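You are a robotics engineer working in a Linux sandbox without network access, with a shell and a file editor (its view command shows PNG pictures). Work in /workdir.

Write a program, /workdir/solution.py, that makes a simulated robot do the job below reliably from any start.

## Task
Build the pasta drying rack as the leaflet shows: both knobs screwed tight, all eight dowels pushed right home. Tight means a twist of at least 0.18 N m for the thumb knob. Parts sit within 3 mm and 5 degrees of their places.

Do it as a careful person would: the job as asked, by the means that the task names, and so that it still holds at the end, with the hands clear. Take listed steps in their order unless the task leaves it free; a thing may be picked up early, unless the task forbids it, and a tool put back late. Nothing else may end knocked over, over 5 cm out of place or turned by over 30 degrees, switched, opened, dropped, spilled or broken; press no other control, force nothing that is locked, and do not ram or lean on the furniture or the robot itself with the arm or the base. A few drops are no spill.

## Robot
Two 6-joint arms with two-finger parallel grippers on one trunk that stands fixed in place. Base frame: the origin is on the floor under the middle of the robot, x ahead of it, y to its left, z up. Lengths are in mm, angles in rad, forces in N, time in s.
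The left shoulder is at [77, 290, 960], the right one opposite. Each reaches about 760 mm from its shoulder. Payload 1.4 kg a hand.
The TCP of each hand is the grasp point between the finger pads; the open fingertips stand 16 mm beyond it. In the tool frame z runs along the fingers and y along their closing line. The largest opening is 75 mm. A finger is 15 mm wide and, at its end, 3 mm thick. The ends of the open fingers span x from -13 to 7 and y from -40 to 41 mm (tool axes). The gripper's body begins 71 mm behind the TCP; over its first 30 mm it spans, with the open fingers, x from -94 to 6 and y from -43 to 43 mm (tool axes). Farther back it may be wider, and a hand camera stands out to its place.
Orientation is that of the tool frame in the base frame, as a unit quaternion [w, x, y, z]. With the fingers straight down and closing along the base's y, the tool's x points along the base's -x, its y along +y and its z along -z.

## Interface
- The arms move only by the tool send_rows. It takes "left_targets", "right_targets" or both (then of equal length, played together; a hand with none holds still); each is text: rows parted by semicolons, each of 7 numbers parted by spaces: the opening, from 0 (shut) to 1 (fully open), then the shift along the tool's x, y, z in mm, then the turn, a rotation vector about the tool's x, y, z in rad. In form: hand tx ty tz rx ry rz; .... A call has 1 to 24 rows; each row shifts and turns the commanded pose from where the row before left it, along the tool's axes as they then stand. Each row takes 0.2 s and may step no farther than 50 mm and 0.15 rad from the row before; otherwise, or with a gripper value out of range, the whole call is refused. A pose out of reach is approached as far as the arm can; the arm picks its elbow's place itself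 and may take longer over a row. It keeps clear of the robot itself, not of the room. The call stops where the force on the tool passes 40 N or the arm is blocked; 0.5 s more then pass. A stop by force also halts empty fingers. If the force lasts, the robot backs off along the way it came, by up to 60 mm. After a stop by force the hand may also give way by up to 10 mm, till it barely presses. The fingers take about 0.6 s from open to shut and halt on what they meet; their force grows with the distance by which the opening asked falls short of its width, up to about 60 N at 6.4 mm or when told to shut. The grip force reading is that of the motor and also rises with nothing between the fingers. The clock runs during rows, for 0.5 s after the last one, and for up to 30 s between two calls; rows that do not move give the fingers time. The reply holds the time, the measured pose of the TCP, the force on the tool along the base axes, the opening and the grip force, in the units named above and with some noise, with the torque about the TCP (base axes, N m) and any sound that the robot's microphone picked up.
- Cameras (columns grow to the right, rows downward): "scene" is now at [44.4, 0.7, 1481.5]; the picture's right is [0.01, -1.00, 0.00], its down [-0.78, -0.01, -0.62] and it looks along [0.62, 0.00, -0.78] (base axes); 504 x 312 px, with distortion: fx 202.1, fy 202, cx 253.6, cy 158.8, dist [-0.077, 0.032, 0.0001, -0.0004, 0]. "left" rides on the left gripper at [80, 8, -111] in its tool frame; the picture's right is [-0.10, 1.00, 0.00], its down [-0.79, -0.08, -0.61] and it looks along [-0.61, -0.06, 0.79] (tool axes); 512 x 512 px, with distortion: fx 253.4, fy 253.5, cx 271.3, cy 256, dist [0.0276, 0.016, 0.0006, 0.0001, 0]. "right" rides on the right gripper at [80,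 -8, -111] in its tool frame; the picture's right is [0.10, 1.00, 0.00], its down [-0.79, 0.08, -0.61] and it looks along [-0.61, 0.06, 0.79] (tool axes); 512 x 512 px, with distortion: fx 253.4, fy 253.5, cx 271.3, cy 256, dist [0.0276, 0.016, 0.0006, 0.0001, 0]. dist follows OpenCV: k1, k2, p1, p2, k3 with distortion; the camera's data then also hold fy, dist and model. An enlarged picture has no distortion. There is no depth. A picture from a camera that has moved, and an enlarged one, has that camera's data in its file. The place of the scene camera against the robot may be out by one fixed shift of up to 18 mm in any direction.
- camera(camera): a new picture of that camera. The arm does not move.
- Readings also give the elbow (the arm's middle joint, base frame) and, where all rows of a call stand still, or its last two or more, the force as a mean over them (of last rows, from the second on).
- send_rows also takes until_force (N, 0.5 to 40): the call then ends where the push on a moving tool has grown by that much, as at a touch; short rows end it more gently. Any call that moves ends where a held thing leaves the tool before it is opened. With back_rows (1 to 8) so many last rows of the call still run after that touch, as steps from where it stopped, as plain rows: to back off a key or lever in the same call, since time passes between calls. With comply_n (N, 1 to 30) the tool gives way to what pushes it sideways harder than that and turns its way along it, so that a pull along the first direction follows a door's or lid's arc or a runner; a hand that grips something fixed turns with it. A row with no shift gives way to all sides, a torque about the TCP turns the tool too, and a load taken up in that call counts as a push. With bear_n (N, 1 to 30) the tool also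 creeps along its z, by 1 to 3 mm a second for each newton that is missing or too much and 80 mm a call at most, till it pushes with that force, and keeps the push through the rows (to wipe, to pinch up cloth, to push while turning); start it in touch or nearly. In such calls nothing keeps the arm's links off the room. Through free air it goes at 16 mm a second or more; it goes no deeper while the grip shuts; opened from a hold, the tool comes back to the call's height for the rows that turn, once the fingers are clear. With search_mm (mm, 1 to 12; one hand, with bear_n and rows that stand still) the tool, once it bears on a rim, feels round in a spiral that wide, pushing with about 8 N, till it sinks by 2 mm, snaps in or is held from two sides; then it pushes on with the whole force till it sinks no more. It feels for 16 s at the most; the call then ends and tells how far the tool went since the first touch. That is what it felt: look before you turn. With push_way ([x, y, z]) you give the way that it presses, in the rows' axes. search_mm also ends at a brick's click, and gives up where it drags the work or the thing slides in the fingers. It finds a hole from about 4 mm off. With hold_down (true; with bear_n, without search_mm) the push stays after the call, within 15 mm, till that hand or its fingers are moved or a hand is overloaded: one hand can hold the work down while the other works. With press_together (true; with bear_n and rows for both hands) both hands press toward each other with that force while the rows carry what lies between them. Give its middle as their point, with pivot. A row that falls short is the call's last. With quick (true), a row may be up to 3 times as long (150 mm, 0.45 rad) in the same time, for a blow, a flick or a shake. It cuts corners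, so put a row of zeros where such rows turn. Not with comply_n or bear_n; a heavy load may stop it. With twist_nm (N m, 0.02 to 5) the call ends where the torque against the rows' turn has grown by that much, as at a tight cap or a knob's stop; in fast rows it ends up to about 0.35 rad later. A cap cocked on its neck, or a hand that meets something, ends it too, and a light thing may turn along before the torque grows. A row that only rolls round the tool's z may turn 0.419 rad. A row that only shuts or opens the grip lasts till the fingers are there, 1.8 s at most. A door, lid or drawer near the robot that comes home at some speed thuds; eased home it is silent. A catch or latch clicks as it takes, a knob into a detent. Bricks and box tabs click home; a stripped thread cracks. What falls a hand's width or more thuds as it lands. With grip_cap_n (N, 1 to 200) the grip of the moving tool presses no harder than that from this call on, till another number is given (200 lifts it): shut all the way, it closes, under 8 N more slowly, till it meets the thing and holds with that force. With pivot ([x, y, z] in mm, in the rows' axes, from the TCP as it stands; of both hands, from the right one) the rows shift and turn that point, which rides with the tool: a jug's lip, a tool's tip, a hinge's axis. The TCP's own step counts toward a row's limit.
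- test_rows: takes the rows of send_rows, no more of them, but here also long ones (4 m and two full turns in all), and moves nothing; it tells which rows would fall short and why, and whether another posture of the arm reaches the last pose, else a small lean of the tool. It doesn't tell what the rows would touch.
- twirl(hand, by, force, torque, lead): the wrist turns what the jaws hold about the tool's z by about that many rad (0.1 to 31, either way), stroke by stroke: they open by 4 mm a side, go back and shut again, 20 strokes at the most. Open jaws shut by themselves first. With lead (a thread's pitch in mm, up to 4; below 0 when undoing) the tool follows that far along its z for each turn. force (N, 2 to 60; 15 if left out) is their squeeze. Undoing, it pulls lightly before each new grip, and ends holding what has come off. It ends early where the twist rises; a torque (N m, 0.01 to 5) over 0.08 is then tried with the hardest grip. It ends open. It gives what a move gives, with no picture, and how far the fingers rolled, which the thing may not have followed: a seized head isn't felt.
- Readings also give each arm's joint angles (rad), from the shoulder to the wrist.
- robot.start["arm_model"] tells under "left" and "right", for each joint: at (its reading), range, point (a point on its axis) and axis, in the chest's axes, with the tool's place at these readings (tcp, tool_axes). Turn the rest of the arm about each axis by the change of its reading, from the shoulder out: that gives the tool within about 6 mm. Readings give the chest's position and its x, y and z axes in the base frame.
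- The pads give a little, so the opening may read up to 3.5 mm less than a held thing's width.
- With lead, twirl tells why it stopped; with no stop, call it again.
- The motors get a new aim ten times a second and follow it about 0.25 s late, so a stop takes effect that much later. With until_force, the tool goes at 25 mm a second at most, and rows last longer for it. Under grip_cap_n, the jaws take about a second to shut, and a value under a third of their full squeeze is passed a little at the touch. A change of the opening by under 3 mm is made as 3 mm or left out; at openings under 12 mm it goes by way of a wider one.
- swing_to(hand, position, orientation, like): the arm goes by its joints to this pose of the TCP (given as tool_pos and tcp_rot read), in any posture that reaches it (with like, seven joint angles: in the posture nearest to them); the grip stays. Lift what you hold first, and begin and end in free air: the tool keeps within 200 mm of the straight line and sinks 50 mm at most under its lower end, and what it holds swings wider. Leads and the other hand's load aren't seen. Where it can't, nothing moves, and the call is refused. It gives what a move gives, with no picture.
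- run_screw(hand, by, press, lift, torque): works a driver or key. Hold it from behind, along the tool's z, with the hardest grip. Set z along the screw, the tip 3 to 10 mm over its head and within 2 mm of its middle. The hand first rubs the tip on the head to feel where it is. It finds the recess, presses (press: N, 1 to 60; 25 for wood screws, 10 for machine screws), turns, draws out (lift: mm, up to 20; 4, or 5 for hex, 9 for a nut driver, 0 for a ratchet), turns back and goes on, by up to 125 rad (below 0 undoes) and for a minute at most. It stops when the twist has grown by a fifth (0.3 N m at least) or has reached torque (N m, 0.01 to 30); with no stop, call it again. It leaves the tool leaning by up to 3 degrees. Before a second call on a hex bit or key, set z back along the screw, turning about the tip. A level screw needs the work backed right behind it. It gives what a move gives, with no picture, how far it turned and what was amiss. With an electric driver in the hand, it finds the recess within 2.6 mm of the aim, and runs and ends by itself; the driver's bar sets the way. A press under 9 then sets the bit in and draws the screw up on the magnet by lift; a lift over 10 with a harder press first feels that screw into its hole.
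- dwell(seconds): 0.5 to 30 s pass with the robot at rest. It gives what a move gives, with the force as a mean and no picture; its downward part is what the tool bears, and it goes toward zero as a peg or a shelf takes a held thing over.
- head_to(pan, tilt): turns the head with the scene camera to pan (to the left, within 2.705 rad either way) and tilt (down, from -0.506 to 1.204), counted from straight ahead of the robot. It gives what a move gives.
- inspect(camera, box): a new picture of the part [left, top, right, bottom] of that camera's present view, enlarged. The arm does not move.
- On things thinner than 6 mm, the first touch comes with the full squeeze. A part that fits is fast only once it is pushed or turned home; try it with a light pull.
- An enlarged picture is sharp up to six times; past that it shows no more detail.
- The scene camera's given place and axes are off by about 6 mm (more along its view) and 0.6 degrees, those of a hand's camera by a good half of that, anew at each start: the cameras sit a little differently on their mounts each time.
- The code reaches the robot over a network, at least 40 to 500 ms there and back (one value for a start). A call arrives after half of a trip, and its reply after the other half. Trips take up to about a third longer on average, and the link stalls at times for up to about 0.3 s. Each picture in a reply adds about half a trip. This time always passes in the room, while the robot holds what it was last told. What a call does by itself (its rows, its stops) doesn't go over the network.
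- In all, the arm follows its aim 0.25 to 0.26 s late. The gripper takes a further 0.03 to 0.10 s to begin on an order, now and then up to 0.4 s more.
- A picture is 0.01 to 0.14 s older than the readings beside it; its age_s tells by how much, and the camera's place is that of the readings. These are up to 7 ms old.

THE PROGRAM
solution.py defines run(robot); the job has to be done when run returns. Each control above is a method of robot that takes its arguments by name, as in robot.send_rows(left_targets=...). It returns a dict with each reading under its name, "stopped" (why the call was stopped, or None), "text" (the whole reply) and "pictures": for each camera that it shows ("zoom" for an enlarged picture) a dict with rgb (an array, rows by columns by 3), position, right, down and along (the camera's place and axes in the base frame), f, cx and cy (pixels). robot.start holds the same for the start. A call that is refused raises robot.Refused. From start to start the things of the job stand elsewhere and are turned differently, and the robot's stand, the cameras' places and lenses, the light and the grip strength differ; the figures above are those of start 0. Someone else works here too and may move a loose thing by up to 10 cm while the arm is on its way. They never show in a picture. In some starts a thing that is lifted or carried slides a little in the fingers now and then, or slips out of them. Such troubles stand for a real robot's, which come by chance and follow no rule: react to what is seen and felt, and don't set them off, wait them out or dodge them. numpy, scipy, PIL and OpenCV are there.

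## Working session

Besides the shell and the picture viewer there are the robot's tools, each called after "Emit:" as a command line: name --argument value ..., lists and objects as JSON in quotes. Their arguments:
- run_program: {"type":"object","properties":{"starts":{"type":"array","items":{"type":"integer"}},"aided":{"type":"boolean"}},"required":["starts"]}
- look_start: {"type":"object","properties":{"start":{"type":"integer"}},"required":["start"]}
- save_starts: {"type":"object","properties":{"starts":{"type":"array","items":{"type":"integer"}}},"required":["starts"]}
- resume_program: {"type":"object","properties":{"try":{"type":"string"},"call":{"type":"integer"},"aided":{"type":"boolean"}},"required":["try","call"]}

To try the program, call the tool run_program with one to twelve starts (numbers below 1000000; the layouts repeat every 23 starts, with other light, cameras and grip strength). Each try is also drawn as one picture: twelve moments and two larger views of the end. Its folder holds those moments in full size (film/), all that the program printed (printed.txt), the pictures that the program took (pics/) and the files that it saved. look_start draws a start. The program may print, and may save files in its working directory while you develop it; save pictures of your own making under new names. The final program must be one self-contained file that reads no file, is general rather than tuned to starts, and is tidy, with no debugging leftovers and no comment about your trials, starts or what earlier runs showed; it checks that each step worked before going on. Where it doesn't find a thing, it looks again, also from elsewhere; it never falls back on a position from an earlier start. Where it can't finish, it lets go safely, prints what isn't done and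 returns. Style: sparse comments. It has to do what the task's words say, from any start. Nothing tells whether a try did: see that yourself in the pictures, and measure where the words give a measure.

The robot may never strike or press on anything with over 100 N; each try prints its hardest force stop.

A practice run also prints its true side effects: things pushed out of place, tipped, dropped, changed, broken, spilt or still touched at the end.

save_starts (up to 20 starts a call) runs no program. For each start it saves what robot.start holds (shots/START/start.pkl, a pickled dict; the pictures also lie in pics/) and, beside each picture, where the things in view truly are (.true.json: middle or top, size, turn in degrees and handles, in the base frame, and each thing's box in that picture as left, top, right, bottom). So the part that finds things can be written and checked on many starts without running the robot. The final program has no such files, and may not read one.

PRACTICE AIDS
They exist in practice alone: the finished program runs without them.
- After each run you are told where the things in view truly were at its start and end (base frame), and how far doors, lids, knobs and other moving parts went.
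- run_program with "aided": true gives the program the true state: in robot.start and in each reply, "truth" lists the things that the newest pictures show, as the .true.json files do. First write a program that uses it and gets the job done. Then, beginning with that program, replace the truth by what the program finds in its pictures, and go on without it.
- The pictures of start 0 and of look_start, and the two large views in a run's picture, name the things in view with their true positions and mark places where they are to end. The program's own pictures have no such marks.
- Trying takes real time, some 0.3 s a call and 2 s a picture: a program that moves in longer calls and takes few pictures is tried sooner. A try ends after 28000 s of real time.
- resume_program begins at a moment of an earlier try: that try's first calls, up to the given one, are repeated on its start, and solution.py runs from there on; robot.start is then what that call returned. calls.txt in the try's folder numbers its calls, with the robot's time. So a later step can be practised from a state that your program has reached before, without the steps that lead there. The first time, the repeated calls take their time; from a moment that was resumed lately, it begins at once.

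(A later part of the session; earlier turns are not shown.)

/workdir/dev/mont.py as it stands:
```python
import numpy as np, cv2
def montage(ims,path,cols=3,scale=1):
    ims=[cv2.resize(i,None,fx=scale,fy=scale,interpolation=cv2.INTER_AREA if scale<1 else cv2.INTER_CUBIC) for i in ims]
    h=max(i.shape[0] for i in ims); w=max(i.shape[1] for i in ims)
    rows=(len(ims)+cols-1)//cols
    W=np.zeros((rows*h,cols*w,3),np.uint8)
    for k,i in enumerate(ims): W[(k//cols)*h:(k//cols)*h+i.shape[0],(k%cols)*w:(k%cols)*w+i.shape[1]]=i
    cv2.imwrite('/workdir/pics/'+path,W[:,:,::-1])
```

Emit:
run_program --starts '[0,3,9,10,14,15,16,19,26,32,21,5]' --aided true

```text
start 0: the program ran to its end; ended at 22 s after 36 calls; force stops 0; side effects: none; picture: runs/049_start0/film.png
truly, at the start (base frame, mm): pasta rack foot middle [495.0, 1.0, 762.0], turned -88.0 degrees; pasta rack post middle [683.0, -113.0, 864.0], turned -90.0 degrees; pasta rack post middle [683.0, -193.0, 864.0], turned -90.0 degrees; pasta rack beam middle [471.0, 155.0, 767.0], turned 78.0 degrees; drying dowel middle [464.0, 315.0, 766.0], turned -179.0 degrees; drying dowel middle [504.0, 315.0, 766.0], turned -179.0 degrees; drying dowel middle [544.0, 316.0, 766.0], turned -179.0 degrees; drying dowel middle [584.0, 316.0, 766.0], turned -179.0 degrees; drying dowel middle [469.0, -285.0, 766.0], turned -180.0 degrees; drying dowel middle [509.0, -285.0, 766.0], turned -180.0 degrees; drying dowel middle [549.0, -284.0, 766.0], turned -180.0 degrees; drying dowel middle [589.0, -284.0, 766.0], turned -180.0 degrees; thumb knob middle [621.0, -136.0, 760.0], turned -23.0 degrees; thumb knob middle [432.0, -150.0, 760.0], turned -31.0 degrees; blue work board middle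 [581.0, 16.0, 754.0], turned -90.0 degrees
truly, at the end (base frame, mm): pasta rack foot middle [495.0, 1.0, 762.0], turned -88.0 degrees; pasta rack post middle [683.0, -113.0, 864.0], turned -90.0 degrees; pasta rack post middle [683.0, -193.0, 864.0], turned -90.0 degrees; pasta rack beam middle [471.0, 155.0, 767.0], turned 78.0 degrees; drying dowel middle [464.0, 315.0, 766.0], turned -179.0 degrees; drying dowel middle [504.0, 315.0, 766.0], turned -179.0 degrees; drying dowel middle [544.0, 316.0, 766.0], turned -179.0 degrees; drying dowel middle [584.0, 316.0, 766.0], turned -179.0 degrees; drying dowel middle [469.0, -285.0, 766.0], turned -180.0 degrees; drying dowel middle [509.0, -285.0, 766.0], turned -180.0 degrees; drying dowel middle [549.0, -284.0, 766.0], turned -180.0 degrees; drying dowel middle [589.0, -284.0, 766.0], turned -180.0 degrees; thumb knob middle [621.0, -136.0, 760.0], turned -23.0 degrees; thumb knob middle [432.0, -150.0, 760.0], turned -31.0 degrees

start 3: the program ran to its end; ended at 26 s after 37 calls; force stops 0; side effects: none; picture: runs/049_start3/film.png
truly, at the start (base frame, mm): pasta rack foot middle [479.0, 9.0, 762.0], turned 91.0 degrees; pasta rack post middle [528.0, -114.0, 864.0], turned -91.0 degrees; pasta rack post middle [527.0, -194.0, 864.0], turned -91.0 degrees; pasta rack beam middle [473.0, 132.0, 767.0], turned -83.0 degrees; drying dowel middle [320.0, 319.0, 766.0], turned 179.0 degrees; drying dowel middle [360.0, 318.0, 766.0], turned 179.0 degrees; drying dowel middle [400.0, 318.0, 766.0], turned 179.0 degrees; drying dowel middle [440.0, 317.0, 766.0], turned 179.0 degrees; drying dowel middle [311.0, -281.0, 766.0], turned 179.0 degrees; drying dowel middle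 [351.0, -282.0, 766.0], turned 179.0 degrees; drying dowel middle [391.0, -282.0, 766.0], turned 179.0 degrees; drying dowel middle [431.0, -283.0, 766.0], turned 179.0 degrees; thumb knob middle [453.0, -104.0, 760.0], turned 93.0 degrees; thumb knob middle [218.0, -111.0, 748.0], turned -69.0 degrees; blue work board middle [430.0, 17.0, 754.0], turned -91.0 degrees
truly, at the end (base frame, mm): pasta rack foot middle [479.0, 9.0, 762.0], turned 91.0 degrees; pasta rack post middle [528.0, -114.0, 864.0], turned -91.0 degrees; pasta rack post middle [527.0, -194.0, 864.0], turned -91.0 degrees; pasta rack beam middle [473.0, 132.0, 767.0], turned -83.0 degrees; drying dowel middle [320.0, 319.0, 766.0], turned 179.0 degrees; drying dowel middle [360.0, 318.0, 766.0], turned 179.0 degrees; drying dowel middle [400.0, 318.0, 766.0], turned 179.0 degrees; drying dowel middle [440.0, 317.0, 766.0], turned 179.0 degrees; drying dowel middle [311.0, -281.0, 766.0], turned 179.0 degrees; drying dowel middle [351.0, -282.0, 766.0], turned 179.0 degrees; drying dowel middle [391.0, -282.0, 766.0], turned 179.0 degrees; drying dowel middle [431.0, -283.0, 766.0], turned 179.0 degrees; thumb knob middle [453.0, -104.0, 760.0], turned 93.0 degrees; thumb knob middle [218.0, -111.0, 748.0], turned -69.0 degrees; yellow t-shirt middle [560.0, -547.0, 772.0], its own corners (two of the hem, then the upper outer ends) [[565.0, -626.0, 741.0], [556.0, -554.0, 741.0], [659.0, -498.0, 741.0], [484.0, -602.0, 741.0]], the middle of its top edge [583.0, -463.0, 745.0], 20% lying open; checked towel middle [575.0, 570.0, 764.0], its own corners [[472.0, 656.0, 745.0], [549.0, 576.0, 741.0], [693.0, 578.0, 741.0], [609.0, 462.0, 742.0]], 16% lying open

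start 9: the program ran to its end; ended at 27 s after 35 calls; force stops 0; side effects: none; picture: runs/049_start9/film.png
truly, at the start (base frame, mm): pasta rack foot middle [554.0, 34.0, 762.0], turned 106.0 degrees; pasta rack post middle [653.0, -115.0, 864.0], turned -90.0 degrees; pasta rack post middle [652.0, -195.0, 864.0], turned -90.0 degrees; pasta rack beam middle [545.0, 196.0, 767.0], turned -91.0 degrees; drying dowel middle [438.0, 315.0, 766.0], turned 180.0 degrees; drying dowel middle [478.0, 315.0, 766.0], turned 180.0 degrees; drying dowel middle [518.0, 315.0, 766.0], turned 180.0 degrees; drying dowel middle [558.0, 315.0, 766.0], turned 180.0 degrees; drying dowel middle [437.0, -285.0, 766.0], turned 180.0 degrees; drying dowel middle [477.0, -285.0, 766.0], turned 180.0 degrees; drying dowel middle [517.0, -285.0, 766.0], turned 180.0 degrees; drying dowel middle [557.0, -285.0, 766.0], turned 180.0 degrees; thumb knob middle [543.0, -125.0, 760.0], turned -90.0 degrees; thumb knob middle [378.0, -83.0, 755.0], turned 94.0 degrees; blue work board middle [553.0, 15.0, 754.0], turned -90.0 degrees
truly, at the end (base frame, mm): pasta rack foot middle [554.0, 34.0, 762.0], turned 106.0 degrees; pasta rack post middle [653.0, -115.0, 864.0], turned -90.0 degrees; pasta rack post middle [652.0, -195.0, 864.0], turned -90.0 degrees; pasta rack beam middle [545.0, 196.0, 767.0], turned -91.0 degrees; drying dowel middle [438.0, 315.0, 766.0], turned 180.0 degrees; drying dowel middle [478.0, 315.0, 766.0], turned 180.0 degrees; drying dowel middle [518.0, 315.0, 766.0], turned 180.0 degrees; drying dowel middle [558.0, 315.0, 766.0], turned 180.0 degrees; drying dowel middle [437.0, -285.0, 766.0], turned 180.0 degrees; drying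 dowel middle [477.0, -285.0, 766.0], turned 180.0 degrees; drying dowel middle [517.0, -285.0, 766.0], turned 180.0 degrees; drying dowel middle [557.0, -285.0, 766.0], turned 180.0 degrees; thumb knob middle [543.0, -125.0, 760.0], turned -90.0 degrees; thumb knob middle [378.0, -83.0, 755.0], turned 94.0 degrees

start 10: the program ran to its end; ended at 31 s after 35 calls; force stops 0; side effects: none; picture: runs/049_start10/film.png
truly, at the start (base frame, mm): pasta rack foot middle [558.0, -25.0, 762.0], turned -88.0 degrees; pasta rack post middle [642.0, -153.0, 864.0], turned -88.0 degrees; pasta rack post middle [644.0, -233.0, 864.0], turned -88.0 degrees; pasta rack beam middle [499.0, 114.0, 767.0], turned 93.0 degrees; drying dowel middle [414.0, 270.0, 766.0], turned -178.0 degrees; drying dowel middle [454.0, 272.0, 766.0], turned -178.0 degrees; drying dowel middle [494.0, 273.0, 766.0], turned -178.0 degrees; drying dowel middle [534.0, 274.0, 766.0], turned -178.0 degrees; drying dowel middle [432.0, -329.0, 766.0], turned -178.0 degrees; drying dowel middle [472.0, -328.0, 766.0], turned -178.0 degrees; drying dowel middle [512.0, -327.0, 766.0], turned -178.0 degrees; drying dowel middle [552.0, -326.0, 766.0], turned -178.0 degrees; thumb knob middle [553.0, -131.0, 760.0], turned 80.0 degrees; thumb knob middle [373.0, -111.0, 757.0], turned -97.0 degrees; blue work board middle [538.0, -26.0, 754.0], turned -88.0 degrees
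truly, at the end (base frame, mm): pasta rack foot middle [558.0, -25.0, 762.0], turned -88.0 degrees; pasta rack post middle [642.0, -153.0, 864.0], turned -88.0 degrees; pasta rack post middle [644.0, -233.0, 864.0], turned -88.0 degrees; pasta rack beam middle [499.0, 114.0, 767.0], turned 93.0 degrees; drying dowel middle [414.0, 270.0, 766.0], turned -178.0 degrees; drying dowel middle [454.0, 272.0, 766.0], turned -178.0 degrees; drying dowel middle [494.0, 273.0, 766.0], turned -178.0 degrees; drying dowel middle [534.0, 274.0, 766.0], turned -178.0 degrees; drying dowel middle [432.0, -329.0, 766.0], turned -178.0 degrees; drying dowel middle [472.0, -328.0, 766.0], turned -178.0 degrees; drying dowel middle [512.0, -327.0, 766.0], turned -178.0 degrees; drying dowel middle [552.0, -326.0, 766.0], turned -178.0 degrees; thumb knob middle [553.0, -131.0, 760.0], turned 80.0 degrees; thumb knob middle [373.0, -111.0, 757.0], turned -97.0 degrees

start 14: the program ran to its end; ended at 30 s after 35 calls; force stops 0; side effects: none; picture: runs/049_start14/film.png
truly, at the start (base frame, mm): pasta rack foot middle [516.0, -36.0, 762.0], turned -90.0 degrees; pasta rack post middle [596.0, -166.0, 864.0], turned -90.0 degrees; pasta rack post middle [596.0, -246.0, 864.0], turned -90.0 degrees; pasta rack beam middle [516.0, 119.0, 767.0], turned -90.0 degrees; drying dowel middle [381.0, 264.0, 766.0], turned -180.0 degrees; drying dowel middle [421.0, 264.0, 766.0], turned -180.0 degrees; drying dowel middle [461.0, 264.0, 766.0], turned -180.0 degrees; drying dowel middle [501.0, 264.0, 766.0], turned -180.0 degrees; drying dowel middle [381.0, -336.0, 766.0], turned -180.0 degrees; drying dowel middle [421.0, -336.0, 766.0], turned -180.0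 degrees; drying dowel middle [461.0, -336.0, 766.0], turned -180.0 degrees; drying dowel middle [501.0, -336.0, 766.0], turned -180.0 degrees; thumb knob middle [486.0, -176.0, 760.0], turned -90.0 degrees; thumb knob middle [341.0, -147.0, 760.0], turned -151.0 degrees; checked towel middle [624.0, 520.0, 764.0], its own corners [[522.0, 606.0, 745.0], [599.0, 526.0, 741.0], [743.0, 528.0, 741.0], [658.0, 412.0, 742.0]], 16% lying open
truly, at the end (base frame, mm): pasta rack foot middle [516.0, -36.0, 762.0], turned -90.0 degrees; pasta rack post middle [596.0, -166.0, 864.0], turned -90.0 degrees; pasta rack post middle [596.0, -246.0, 864.0], turned -90.0 degrees; pasta rack beam middle [516.0, 119.0, 767.0], turned -90.0 degrees; drying dowel middle [381.0, 264.0, 766.0], turned -180.0 degrees; drying dowel middle [421.0, 264.0, 766.0], turned -180.0 degrees; drying dowel middle [461.0, 264.0, 766.0], turned -180.0 degrees; drying dowel middle [501.0, 264.0, 766.0], turned -180.0 degrees; drying dowel middle [381.0, -336.0, 766.0], turned -180.0 degrees; drying dowel middle [421.0, -336.0, 766.0], turned -180.0 degrees; drying dowel middle [461.0, -336.0, 766.0], turned -180.0 degrees; drying dowel middle [501.0, -336.0, 766.0], turned -180.0 degrees; thumb knob middle [486.0, -176.0, 760.0], turned -90.0 degrees; thumb knob middle [341.0, -147.0, 760.0], turned -151.0 degrees; checked towel middle [624.0, 520.0, 764.0], its own corners [[522.0, 606.0, 745.0], [599.0, 526.0, 741.0], [743.0, 528.0, 741.0], [658.0, 412.0, 742.0]], 16% lying open; yellow t-shirt middle [610.0, -597.0, 772.0], its own corners (two of the hem, then the upper outer ends) [[615.0, -676.0, 741.0], [606.0, -604.0, 741.0], [709.0, -548.0, 741.0], [534.0, -652.0, 741.0]], the middle of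 its top edge [633.0, -513.0, 745.0], 20% lying open

start 15: the program ran to its end; ended at 27 s after 35 calls; force stops 0; side effects: none; picture: runs/049_start15/film.png
truly, at the start (base frame, mm): pasta rack foot middle [555.0, -23.0, 762.0], turned -93.0 degrees; pasta rack post middle [629.0, -156.0, 864.0], turned -93.0 degrees; pasta rack post middle [626.0, -236.0, 864.0], turned -93.0 degrees; pasta rack beam middle [411.0, 116.0, 767.0], turned 79.0 degrees; drying dowel middle [434.0, 283.0, 766.0], turned 177.0 degrees; drying dowel middle [474.0, 281.0, 766.0], turned 177.0 degrees; drying dowel middle [514.0, 279.0, 766.0], turned 177.0 degrees; drying dowel middle [554.0, 278.0, 766.0], turned 177.0 degrees; drying dowel middle [407.0, -316.0, 766.0], turned 177.0 degrees; drying dowel middle [447.0, -318.0, 766.0], turned 177.0 degrees; drying dowel middle [487.0, -320.0, 766.0], turned 177.0 degrees; drying dowel middle [527.0, -322.0, 766.0], turned 177.0 degrees; thumb knob middle [544.0, -191.0, 760.0], turned -4.0 degrees; thumb knob middle [395.0, -164.0, 760.0], turned -153.0 degrees
truly, at the end (base frame, mm): pasta rack foot middle [555.0, -23.0, 762.0], turned -93.0 degrees; pasta rack post middle [629.0, -156.0, 864.0], turned -93.0 degrees; pasta rack post middle [626.0, -236.0, 864.0], turned -93.0 degrees; pasta rack beam middle [411.0, 116.0, 767.0], turned 79.0 degrees; drying dowel middle [434.0, 283.0, 766.0], turned 177.0 degrees; drying dowel middle [474.0, 281.0, 766.0], turned 177.0 degrees; drying dowel middle [514.0, 279.0, 766.0], turned 177.0 degrees; drying dowel middle [554.0, 278.0, 766.0], turned 177.0 degrees; drying dowel middle [407.0, -316.0, 766.0], turned 177.0 degrees; drying dowel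 middle [447.0, -318.0, 766.0], turned 177.0 degrees; drying dowel middle [487.0, -320.0, 766.0], turned 177.0 degrees; drying dowel middle [527.0, -322.0, 766.0], turned 177.0 degrees; thumb knob middle [544.0, -191.0, 760.0], turned -4.0 degrees; thumb knob middle [395.0, -164.0, 760.0], turned -153.0 degrees

start 16: the program ran to its end; ended at 32 s after 35 calls; force stops 0; side effects: none; picture: runs/049_start16/film.png
truly, at the start (base frame, mm): pasta rack foot middle [561.0, -14.0, 762.0], turned -90.0 degrees; pasta rack post middle [641.0, -143.0, 864.0], turned -90.0 degrees; pasta rack post middle [641.0, -223.0, 864.0], turned -90.0 degrees; pasta rack beam middle [450.0, 131.0, 767.0], turned 74.0 degrees; drying dowel middle [426.0, 286.0, 766.0], turned -180.0 degrees; drying dowel middle [466.0, 286.0, 766.0], turned -180.0 degrees; drying dowel middle [506.0, 286.0, 766.0], turned -180.0 degrees; drying dowel middle [546.0, 286.0, 766.0], turned -180.0 degrees; drying dowel middle [427.0, -314.0, 766.0], turned -180.0 degrees; drying dowel middle [467.0, -314.0, 766.0], turned -180.0 degrees; drying dowel middle [507.0, -314.0, 766.0], turned -180.0 degrees; drying dowel middle [547.0, -314.0, 766.0], turned -180.0 degrees; thumb knob middle [539.0, -116.0, 760.0], turned 31.0 degrees; thumb knob middle [400.0, -175.0, 760.0], turned -119.0 degrees; blue work board middle [541.0, -14.0, 754.0], turned -90.0 degrees
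truly, at the end (base frame, mm): pasta rack foot middle [561.0, -14.0, 762.0], turned -90.0 degrees; pasta rack post middle [641.0, -143.0, 864.0], turned -90.0 degrees; pasta rack post middle [641.0, -223.0, 864.0], turned -90.0 degrees; pasta rack beam middle [450.0, 131.0, 767.0], turned 74.0 degrees; drying dowel middle [426.0, 286.0, 766.0], turned -180.0 degrees; drying dowel middle [466.0, 286.0, 766.0], turned -180.0 degrees; drying dowel middle [506.0, 286.0, 766.0], turned -180.0 degrees; drying dowel middle [546.0, 286.0, 766.0], turned -180.0 degrees; drying dowel middle [427.0, -314.0, 766.0], turned -180.0 degrees; drying dowel middle [467.0, -314.0, 766.0], turned -180.0 degrees; drying dowel middle [507.0, -314.0, 766.0], turned -180.0 degrees; drying dowel middle [547.0, -314.0, 766.0], turned -180.0 degrees; thumb knob middle [539.0, -116.0, 760.0], turned 31.0 degrees; thumb knob middle [400.0, -175.0, 760.0], turned -119.0 degrees

start 19: the program ran to its end; ended at 28 s after 35 calls; force stops 0; side effects: none; picture: runs/049_start19/film.png
truly, at the start (base frame, mm): pasta rack foot middle [457.0, -40.0, 762.0], turned -116.0 degrees; pasta rack post middle [628.0, -173.0, 864.0], turned -92.0 degrees; pasta rack post middle [625.0, -253.0, 864.0], turned -92.0 degrees; pasta rack beam middle [494.0, 110.0, 767.0], turned 89.0 degrees; drying dowel middle [431.0, 265.0, 766.0], turned 178.0 degrees; drying dowel middle [471.0, 264.0, 766.0], turned 178.0 degrees; drying dowel middle [511.0, 262.0, 766.0], turned 178.0 degrees; drying dowel middle [551.0, 261.0, 766.0], turned 178.0 degrees; drying dowel middle [407.0, -334.0, 766.0], turned 178.0 degrees; drying dowel middle [447.0, -336.0, 766.0], turned 178.0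 degrees; drying dowel middle [487.0, -337.0, 766.0], turned 178.0 degrees; drying dowel middle [527.0, -339.0, 766.0], turned 178.0 degrees; thumb knob middle [538.0, -187.0, 760.0], turned 178.0 degrees; thumb knob middle [369.0, -190.0, 760.0], turned -51.0 degrees; blue work board middle [534.0, -39.0, 754.0], turned -92.0 degrees
truly, at the end (base frame, mm): pasta rack foot middle [457.0, -40.0, 762.0], turned -116.0 degrees; pasta rack post middle [628.0, -173.0, 864.0], turned -92.0 degrees; pasta rack post middle [625.0, -253.0, 864.0], turned -92.0 degrees; pasta rack beam middle [494.0, 110.0, 767.0], turned 89.0 degrees; drying dowel middle [431.0, 265.0, 766.0], turned 178.0 degrees; drying dowel middle [471.0, 264.0, 766.0], turned 178.0 degrees; drying dowel middle [511.0, 262.0, 766.0], turned 178.0 degrees; drying dowel middle [551.0, 261.0, 766.0], turned 178.0 degrees; drying dowel middle [407.0, -334.0, 766.0], turned 178.0 degrees; drying dowel middle [447.0, -336.0, 766.0], turned 178.0 degrees; drying dowel middle [487.0, -337.0, 766.0], turned 178.0 degrees; drying dowel middle [527.0, -339.0, 766.0], turned 178.0 degrees; thumb knob middle [538.0, -187.0, 760.0], turned 178.0 degrees; thumb knob middle [369.0, -190.0, 760.0], turned -51.0 degrees

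start 26: the program ran to its end; ended at 30 s after 37 calls; force stops 0; side effects: none; picture: runs/049_start26/film.png
truly, at the start (base frame, mm): pasta rack foot middle [479.0, 9.0, 762.0], turned 91.0 degrees; pasta rack post middle [528.0, -114.0, 864.0], turned -91.0 degrees; pasta rack post middle [527.0, -194.0, 864.0], turned -91.0 degrees; pasta rack beam middle [473.0, 132.0, 767.0], turned -83.0 degrees; drying dowel middle [320.0, 319.0, 766.0], turned 179.0 degrees; drying dowel middle [360.0, 318.0, 766.0], turned 179.0 degrees; drying dowel middle [400.0, 318.0, 766.0], turned 179.0 degrees; drying dowel middle [440.0, 317.0, 766.0], turned 179.0 degrees; drying dowel middle [311.0, -281.0, 766.0], turned 179.0 degrees; drying dowel middle [351.0, -282.0, 766.0], turned 179.0 degrees; drying dowel middle [391.0, -282.0, 766.0], turned 179.0 degrees; drying dowel middle [431.0, -283.0, 766.0], turned 179.0 degrees; thumb knob middle [453.0, -104.0, 760.0], turned 93.0 degrees; thumb knob middle [218.0, -111.0, 748.0], turned -69.0 degrees; blue work board middle [430.0, 17.0, 754.0], turned -91.0 degrees
truly, at the end (base frame, mm): pasta rack foot middle [479.0, 9.0, 762.0], turned 91.0 degrees; pasta rack post middle [528.0, -114.0, 864.0], turned -91.0 degrees; pasta rack post middle [527.0, -194.0, 864.0], turned -91.0 degrees; pasta rack beam middle [473.0, 132.0, 767.0], turned -83.0 degrees; drying dowel middle [320.0, 319.0, 766.0], turned 179.0 degrees; drying dowel middle [360.0, 318.0, 766.0], turned 179.0 degrees; drying dowel middle [400.0, 318.0, 766.0], turned 179.0 degrees; drying dowel middle [440.0, 317.0, 766.0], turned 179.0 degrees; drying dowel middle [311.0, -281.0, 766.0], turned 179.0 degrees; drying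 dowel middle [351.0, -282.0, 766.0], turned 179.0 degrees; drying dowel middle [391.0, -282.0, 766.0], turned 179.0 degrees; drying dowel middle [431.0, -283.0, 766.0], turned 179.0 degrees; thumb knob middle [453.0, -104.0, 760.0], turned 93.0 degrees; thumb knob middle [218.0, -111.0, 748.0], turned -69.0 degrees; yellow t-shirt middle [560.0, -547.0, 772.0], its own corners (two of the hem, then the upper outer ends) [[565.0, -626.0, 741.0], [556.0, -554.0, 741.0], [659.0, -498.0, 741.0], [484.0, -602.0, 741.0]], the middle of its top edge [583.0, -463.0, 745.0], 20% lying open; checked towel middle [575.0, 570.0, 764.0], its own corners [[472.0, 656.0, 745.0], [549.0, 576.0, 741.0], [693.0, 578.0, 741.0], [609.0, 462.0, 742.0]], 16% lying open

start 32: the program ran to its end; ended at 27 s after 35 calls; force stops 0; side effects: none; picture: runs/049_start32/film.png
truly, at the start (base frame, mm): pasta rack foot middle [554.0, 34.0, 762.0], turned 106.0 degrees; pasta rack post middle [653.0, -115.0, 864.0], turned -90.0 degrees; pasta rack post middle [652.0, -195.0, 864.0], turned -90.0 degrees; pasta rack beam middle [545.0, 196.0, 767.0], turned -91.0 degrees; drying dowel middle [438.0, 315.0, 766.0], turned 180.0 degrees; drying dowel middle [478.0, 315.0, 766.0], turned 180.0 degrees; drying dowel middle [518.0, 315.0, 766.0], turned 180.0 degrees; drying dowel middle [558.0, 315.0, 766.0], turned 180.0 degrees; drying dowel middle [437.0, -285.0, 766.0], turned 180.0 degrees; drying dowel middle [477.0, -285.0, 766.0], turned 180.0 degrees; drying dowel middle [517.0, -285.0, 766.0], turned 180.0 degrees; drying dowel middle [557.0, -285.0, 766.0], turned 180.0 degrees; thumb knob middle [543.0, -125.0, 760.0], turned -90.0 degrees; thumb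 knob middle [378.0, -83.0, 755.0], turned 94.0 degrees; blue work board middle [553.0, 15.0, 754.0], turned -90.0 degrees
truly, at the end (base frame, mm): pasta rack foot middle [554.0, 34.0, 762.0], turned 106.0 degrees; pasta rack post middle [653.0, -115.0, 864.0], turned -90.0 degrees; pasta rack post middle [652.0, -195.0, 864.0], turned -90.0 degrees; pasta rack beam middle [545.0, 196.0, 767.0], turned -91.0 degrees; drying dowel middle [438.0, 315.0, 766.0], turned 180.0 degrees; drying dowel middle [478.0, 315.0, 766.0], turned 180.0 degrees; drying dowel middle [518.0, 315.0, 766.0], turned 180.0 degrees; drying dowel middle [558.0, 315.0, 766.0], turned 180.0 degrees; drying dowel middle [437.0, -285.0, 766.0], turned 180.0 degrees; drying dowel middle [477.0, -285.0, 766.0], turned 180.0 degrees; drying dowel middle [517.0, -285.0, 766.0], turned 180.0 degrees; drying dowel middle [557.0, -285.0, 766.0], turned 180.0 degrees; thumb knob middle [543.0, -125.0, 760.0], turned -90.0 degrees; thumb knob middle [378.0, -83.0, 755.0], turned 94.0 degrees

start 21: the program ran to its end; ended at 38 s after 35 calls; force stops 0; side effects: none; picture: runs/049_start21/film.png
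truly, at the start (base frame, mm): pasta rack foot middle [470.0, 22.0, 762.0], turned 94.0 degrees; pasta rack post middle [645.0, -98.0, 864.0], turned -88.0 degrees; pasta rack post middle [647.0, -177.0, 864.0], turned -88.0 degrees; pasta rack beam middle [463.0, 137.0, 767.0], turned 94.0 degrees; drying dowel middle [416.0, 325.0, 766.0], turned -178.0 degrees; drying dowel middle [456.0, 327.0, 766.0], turned -178.0 degrees; drying dowel middle [496.0, 328.0, 766.0], turned -178.0 degrees; drying dowel middle [536.0, 329.0, 766.0], turned -178.0 degrees; drying dowel middle [435.0, -274.0, 766.0], turned -178.0 degrees; drying dowel middle [475.0, -273.0, 766.0], turned -178.0 degrees; drying dowel middle [515.0, -272.0, 766.0], turned -178.0 degrees; drying dowel middle [555.0, -270.0, 766.0], turned -178.0 degrees; thumb knob middle [599.0, -140.0, 760.0], turned -137.0 degrees; thumb knob middle [432.0, -132.0, 760.0], turned 78.0 degrees; blue work board middle [541.0, 29.0, 754.0], turned -88.0 degrees
truly, at the end (base frame, mm): pasta rack foot middle [470.0, 22.0, 762.0], turned 94.0 degrees; pasta rack post middle [645.0, -98.0, 864.0], turned -88.0 degrees; pasta rack post middle [647.0, -177.0, 864.0], turned -88.0 degrees; pasta rack beam middle [463.0, 137.0, 767.0], turned 94.0 degrees; drying dowel middle [416.0, 325.0, 766.0], turned -178.0 degrees; drying dowel middle [456.0, 327.0, 766.0], turned -178.0 degrees; drying dowel middle [496.0, 328.0, 766.0], turned -178.0 degrees; drying dowel middle [536.0, 329.0, 766.0], turned -178.0 degrees; drying dowel middle [435.0, -274.0, 766.0], turned -178.0 degrees; drying dowel middle [475.0, -273.0, 766.0], turned -178.0 degrees; drying dowel middle [515.0, -272.0, 766.0], turned -178.0 degrees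; drying dowel middle [555.0, -270.0, 766.0], turned -178.0 degrees; thumb knob middle [599.0, -140.0, 760.0], turned -137.0 degrees; thumb knob middle [432.0, -132.0, 760.0], turned 78.0 degrees

start 5: the program ran to its end; ended at 40 s after 35 calls; force stops 0; side effects: none; picture: runs/049_start5/film.png
truly, at the start (base frame, mm): pasta rack foot middle [458.0, 6.0, 762.0], turned -90.0 degrees; pasta rack post middle [537.0, -125.0, 864.0], turned -90.0 degrees; pasta rack post middle [536.0, -205.0, 864.0], turned -90.0 degrees; pasta rack beam middle [328.0, 109.0, 767.0], turned 91.0 degrees; drying dowel middle [326.0, 307.0, 766.0], turned 180.0 degrees; drying dowel middle [366.0, 307.0, 766.0], turned 180.0 degrees; drying dowel middle [406.0, 306.0, 766.0], turned 180.0 degrees; drying dowel middle [446.0, 306.0, 766.0], turned 180.0 degrees; drying dowel middle [321.0, -293.0, 766.0], turned 180.0 degrees; drying dowel middle [361.0, -293.0, 766.0], turned 180.0 degrees; drying dowel middle [401.0, -294.0, 766.0], turned 180.0 degrees; drying dowel middle [441.0, -294.0, 766.0], turned 180.0 degrees; thumb knob middle [485.0, -128.0, 760.0], turned -44.0 degrees; thumb knob middle [351.0, -100.0, 760.0], turned -19.0 degrees; blue work board middle [438.0, 6.0, 754.0], turned -90.0 degrees
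truly, at the end (base frame, mm): pasta rack foot middle [458.0, 6.0, 762.0], turned -90.0 degrees; pasta rack post middle [537.0, -125.0, 864.0], turned -90.0 degrees; pasta rack post middle [536.0, -205.0, 864.0], turned -90.0 degrees; pasta rack beam middle [328.0, 109.0, 767.0], turned 91.0 degrees; drying dowel middle [326.0, 307.0, 766.0], turned 180.0 degrees; drying dowel middle [366.0, 307.0, 766.0], turned 180.0 degrees; drying dowel middle [406.0, 306.0, 766.0], turned 180.0 degrees; drying dowel middle [446.0, 306.0, 766.0], turned 180.0 degrees; drying dowel middle [321.0, -293.0, 766.0], turned 180.0 degrees; drying dowel middle [361.0, -293.0, 766.0], turned 180.0 degrees; drying dowel middle [401.0, -294.0, 766.0], turned 180.0 degrees; drying dowel middle [441.0, -294.0, 766.0], turned 180.0 degrees; thumb knob middle [485.0, -128.0, 760.0], turned -44.0 degrees; thumb knob middle [351.0, -100.0, 760.0], turned -19.0 degrees; yellow t-shirt middle [560.0, -547.0, 772.0], its own corners (two of the hem, then the upper outer ends) [[565.0, -626.0, 741.0], [556.0, -554.0, 741.0], [659.0, -498.0, 741.0], [484.0, -602.0, 741.0]], the middle of its top edge [583.0, -463.0, 745.0], 20% lying open; checked towel middle [575.0, 570.0, 764.0], its own corners [[472.0, 656.0, 745.0], [549.0, 576.0, 741.0], [693.0, 578.0, 741.0], [609.0, 462.0, 742.0]], 16% lying open
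```

```bash
cd /workdir/runs; for d in 049_*; do echo "$d $(grep TIME $d/log.txt | cut -c1-9) $(grep sighting $d/log.txt | awk '{printf "%s%s/%s ", substr($2,1,2), $3, $6}')"; grep -A5 Traceback $d/log.txt; done; grep -h "sighting knob" 049_start{3,26,9,32,10}/log.txt; grep -h -B13 "sighting knob" 049_start3/log.txt | cut -c1-70 | tail -16; grep -h "est-true" 049_start{14,15,16,19}/log.txt | cut -c1-200
```

```text
049_start0 TIME 57.0 fo0.79/0.99 be0.96/0.99 po1.26/0.98 po1.26/0.99 do0.88/0.88 do0.86/1.0 do0.81/0.87 do0.8/0.93 do0.74/0.81 do0.73/0.86 do0.71/0.81 do0.69/0.83 kn1.1/0.96 kn0.77/0.62 kn0.75/0.96 
049_start10 TIME 59.7 fo0.93/1.0 be0.98/0.93 po1.31/0.99 po1.22/0.99 do0.99/0.99 do0.99/0.99 do0.98/0.99 do0.97/0.99 do0.95/1.0 do0.94/1.0 do0.93/1.0 do0.89/1.0 kn1.14/0.97 kn1.07/0.85 
049_start14 TIME 68.2 fo0.96/1.0 be0.99/0.91 po1.31/0.99 po1.28/0.99 do0.99/0.99 do0.99/0.96 do0.99/0.96 do0.98/0.99 do0.98/1.0 do0.98/1.0 do0.98/1.0 do0.97/0.89 kn1.15/1.0 kn0.81/0.99 
049_start15 TIME 57.2 fo0.85/1.0 be0.97/0.92 po1.34/0.99 po1.19/0.99 do0.99/0.99 do0.99/0.96 do0.99/0.98 do0.98/0.98 do0.97/1.0 do0.96/1.0 do0.96/0.99 do0.92/0.84 kn1.15/0.98 kn1.0/0.98 
049_start16 TIME 56.5 fo0.95/1.0 be0.98/0.98 po1.3/0.99 po1.24/0.98 do0.99/0.99 do0.99/0.96 do0.98/0.96 do0.97/1.0 do0.94/1.0 do0.94/1.0 do0.93/1.0 do0.89/1.0 kn1.16/0.96 kn0.95/0.96 
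049_start19 TIME 67.3 fo0.85/0.99 be0.89/0.92 po1.29/0.99 po1.18/0.99 do0.98/0.98 do0.97/1.0 do0.92/0.85 do0.91/0.96 do0.85/0.79 do0.84/0.85 do0.84/0.8 do0.78/0.8 kn1.07/0.96 kn0.74/0.92 
049_start21 TIME 61.8 fo0.88/1.0 be0.95/0.98 po1.32/0.99 po1.2/0.98 do0.99/1.0 do0.99/0.98 do0.99/0.96 do0.98/0.97 do0.97/0.99 do0.97/0.99 do0.96/0.98 do0.93/0.99 kn1.15/0.98 kn1.1/0.95 
049_start26 TIME 61.7 fo0.95/0.99 be0.97/0.93 po1.36/0.99 po1.32/0.98 do0.99/1.0 do0.98/1.0 do0.97/0.98 do0.96/1.0 do0.9/0.9 do0.89/0.98 do0.89/0.95 do0.86/0.98 kn1.13/0.96 kn0.73/0.0 kn0.69/0.0 kn0.68/0.0 
049_start3 TIME 68.6 fo0.96/0.99 be0.96/0.96 po1.37/0.99 po1.29/1.0 do0.99/1.0 do0.98/1.0 do0.98/1.0 do0.97/1.0 do0.91/0.96 do0.91/1.0 do0.9/1.0 do0.87/0.99 kn1.14/0.97 kn0.94/0.0 kn0.81/0.0 kn0.67/0.7 
049_start32 TIME 54.2 fo0.91/0.81 be0.9/0.97 po1.38/0.99 po1.32/0.99 do0.99/1.0 do0.99/1.0 do0.98/1.0 do0.98/1.0 do0.96/1.0 do0.96/0.99 do0.95/0.99 do0.89/1.0 kn1.14/0.96 kn1.0/0.98 
049_start5 TIME 69.6 fo0.98/1.0 be0.94/0.94 po1.37/0.99 po1.31/0.99 do0.99/1.0 do0.99/1.0 do0.99/0.99 do0.99/1.0 do0.98/0.99 do0.98/1.0 do0.98/0.98 do0.97/0.98 kn1.13/0.98 kn1.12/0.98 
049_start9 TIME 60.0 fo0.94/0.84 be0.97/0.97 po1.35/0.99 po1.3/0.99 do0.99/1.0 do0.98/1.0 do0.98/1.0 do0.97/1.0 do0.92/0.87 do0.9/0.86 do0.89/0.86 do0.85/0.85 kn1.13/0.97 kn0.97/0.96 
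   sighting knob 1.14 10 False 0.97 51 [ 465.24 -117.1   746.69] [-0. -0.  1.]
   sighting knob 0.94 10 False 0.0 0 [ 182.72 -505.89  734.69] [-0.  0.  1.]
   sighting knob 0.81 10 False 0.0 0 [185.92 486.34 734.68] [-0.  0.  1.]
   sighting knob 0.67 10 False 0.7 16 [183.85 432.49 749.86] [ 1.    0.09 -0.  ]
   sighting knob 1.13 10 False 0.96 45 [ 447.65 -101.14  761.98] [0. 0. 1.]
   sighting knob 0.73 10 False 0.0 0 [169.36 512.2  749.97] [0. 0. 1.]
   sighting knob 0.69 10 False 0.0 0 [ 165.71 -486.46  749.99] [0. 0. 1.]
   sighting knob 0.68 10 False 0.0 0 [164.4  467.55 749.97] [0. 0. 1.]
   sighting knob 1.13 10 False 0.97 50 [ 532.32 -119.34  754.35] [ 0. -0.  1.]
   sighting knob 0.97 12 False 0.96 59 [369.33 -77.27 751.93] [-0.39  0.01  0.92]
   sighting knob 1.14 10 False 0.96 42 [ 538.25 -118.41  755.08] [-0. -0.  1.]
   sighting knob 1.0 12 False 0.98 48 [374.92 -78.36 752.69] [-0.4   0.04  0.92]
   sighting knob 1.14 10 False 0.97 50 [ 550.31 -139.96  748.61] [-0. -0.  1.]
   sighting knob 1.07 12 False 0.85 58 [ 371.1  -119.58  746.17] [-0.43  0.03  0.9 ]
  fit48 [35] s6 t=9 (0.2s) s=0.0 
  fit49 [35] s6 t=9 (0.2s) s=0.0 
  fit50 [35] s6 t=9 (0.2s) s=0.0 
  fit51 [35] s6 t=9 (0.2s) s=0.0 
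   sighting knob 0.81 10 False 0.0 0 [185.92 486.34 734.68] [-0.  0.  
  fit52 [36] s6 t=9 (0.3s) s=0.8 kn:0.50/20
  fit53 [36] s6 t=9 (0.2s) s=0.6 kn:0.55/12
  fit54 [36] s6 t=9 (0.2s) s=1.4 kn:0.70/16
  fit55 [36] s6 t=9 (0.2s) s=1.2 kn:0.27/12
  fit56 [36] s6 t=9 (0.1s) s=0.8 kn:0.38/11
  fit57 [36] s6 t=9 (0.2s) s=0.5 kn:0.45/18
  fit58 [36] s6 t=9 (0.2s) s=0.1 kn:0.11/6
  fit59 [36] s6 t=9 (0.1s) s=0.4 kn:0.36/9
  fit60 [36] s6 t=9 (0.1s) s=1.1 kn:0.45/15
  fit61 [36] s6 t=9 (0.1s) s=0.6 kn:0.32/13
   sighting knob 0.67 10 False 0.7 16 [183.85 432.49 749.86] [ 1.    0
  est-true: foot [-5.3 -5.3 -2.1] beam [-5.5 -4.8 -2.1] post [-4.7 -5.6 -2.1] post [-4.7 -5.6 -2.1] dowel [-5.6 -4.8 -2.1] dowel [-5.4 -4.6 -2.1] dowel [-5.3 -4.7 -2.1] dowel [-5.6 -4.5 -2.1] dowel [-
  est-true: foot [  6.  -14.4   2.9] beam [  5.4 -13.8   2.9] post [  5.2 -15.6   2.9] post [  6.  -15.4   2.9] dowel [  6.8 -13.8   2.9] dowel [  6.8 -13.9   2.9] dowel [  6.7 -14.6   2.9] dowel [  6
  est-true: foot [ -4.3 -11.   -3.9] beam [-3.6 -9.9 -3.8] post [ -5.1 -13.   -3.9] post [ -4.6 -12.8  -3.9] dowel [-2.3 -9.8 -3.9] dowel [ -2.3 -10.4  -3.9] dowel [ -2.4 -10.6  -3.9] dowel [ -2.3 -10
  est-true: foot [  3.9 -12.   -7.2] beam [  3.4 -11.8  -7.1] post [  5.9 -11.9  -7.2] post [  5.6 -11.9  -7.2] dowel [  3.5 -11.5  -7.2] dowel [  3.5 -11.6  -7.2] dowel [ -8.9 -11.   -7.2] dowel [  3
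```

```bash
cd /workdir/runs; grep "sighting dowel" 049_start19/log.txt; grep -n "sighting knob" -B12 049_start0/log.txt | sed -n 12,28p | cut -c1-100; cd ../dev; ls ../runs/049_start3/pics | head -40 | tr '\n' ' '; python3 - <<'E'
import cv2,glob
from mont import montage
f=lambda r,n:cv2.imread(glob.glob(f'/workdir/runs/{r}/pics/{n:03d}_*.png')[0])[:,:,::-1]
montage([f('049_start3',16),f('049_start3',17),f('049_start3',18),f('049_start3',19),f('049_start19',16),f('049_start19',18)],'m.png',3)
E
```

```text
   sighting dowel 0.98 1 True 0.98 36 [515.02 249.82 758.8 ] [-0.  0.  1.]
   sighting dowel 0.97 1 True 1.0 37 [435.   253.09 758.55] [-0.  0.  1.]
   sighting dowel 0.92 1 True 0.85 37 [462.55 252.72 758.62] [-0.  0.  1.]
   sighting dowel 0.91 1 True 0.96 35 [554.95 249.06 758.49] [-0.  0.  1.]
   sighting dowel 0.85 1 True 0.79 35 [ 520.37 -349.37  758.58] [-0.  0.  1.]
   sighting dowel 0.84 1 True 0.85 37 [ 400.85 -343.82  758.65] [-0.  0.  1.]
   sighting dowel 0.84 1 True 0.8 36 [ 480.35 -347.79  758.73] [-0.  0.  1.]
   sighting dowel 0.78 1 True 0.8 37 [ 440.15 -349.16  758.82] [-0. -0.  1.]
43-  fit31 [33] s5 t=8 (0.1s) s=1.6 kn:0.73/37
44:   sighting knob 1.1 10 False 0.96 35 [ 626.43 -125.65  752.51] [ 0. -0.  1.]
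45-  fit32 [34] s5 t=8 (0.1s) s=0.2 kn:0.46/39
46-  fit33 [34] s5 t=8 (0.1s) s=1.0 kn:0.62/41
47-  fit34 [34] s5 t=8 (0.1s) s=1.0 kn:0.41/40
48-  fit35 [34] s5 t=8 (0.1s) s=0.9 kn:0.50/21
49-  fit36 [34] s5 t=8 (0.1s) s=0.8 kn:0.44/34
50-  fit37 [34] s5 t=8 (0.1s) s=1.7 kn:0.36/35
51-  fit38 [34] s5 t=8 (0.1s) s=0.7 kn:0.55/31
52-  fit39 [34] s5 t=8 (0.1s) s=3.2 kn:0.72/20
53-  fit40 [34] s5 t=8 (0.1s) s=0.6 kn:0.55/41
54-  fit41 [34] s5 t=8 (0.1s) s=1.2 kn:0.51/42
55:   sighting knob 0.77 10 False 0.62 41 [ 312.39 -424.08  757.63] [-0.  0. -1.]
56-  fit42 [35] s5 t=8 (0.1s) s=0.4 kn:0.96/41
57-  fit43 [35] s5 t=8 (0.1s) s=0.8 kn:0.67/42
58-  fit44 [35] s5 t=8 (0.1s) s=0.7 kn:0.56/39
59-  fit45 [35] s5 t=8 (0.1s) s=0.7 kn:0.50/35
000_left.json 000_left.png 000_right.json 000_right.png 000_scene.json 000_scene.png 009_scene.json 009_scene.png 010_zoom.json 010_zoom.png 011_zoom.json 011_zoom.png 012_zoom.json 012_zoom.png 013_zoom.json 013_zoom.png 014_zoom.json 014_zoom.png 015_zoom.json 015_zoom.png 016_zoom.json 016_zoom.png 017_zoom.json 017_zoom.png 018_zoom.json 018_zoom.png 019_zoom.json 019_zoom.png 020_zoom.json 020_zoom.png 021_zoom.json 021_zoom.png 022_zoom.json 022_zoom.png 023_zoom.json 023_zoom.png 024_zoom.json 024_zoom.png 026_zoom.json 026_zoom.png 
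```

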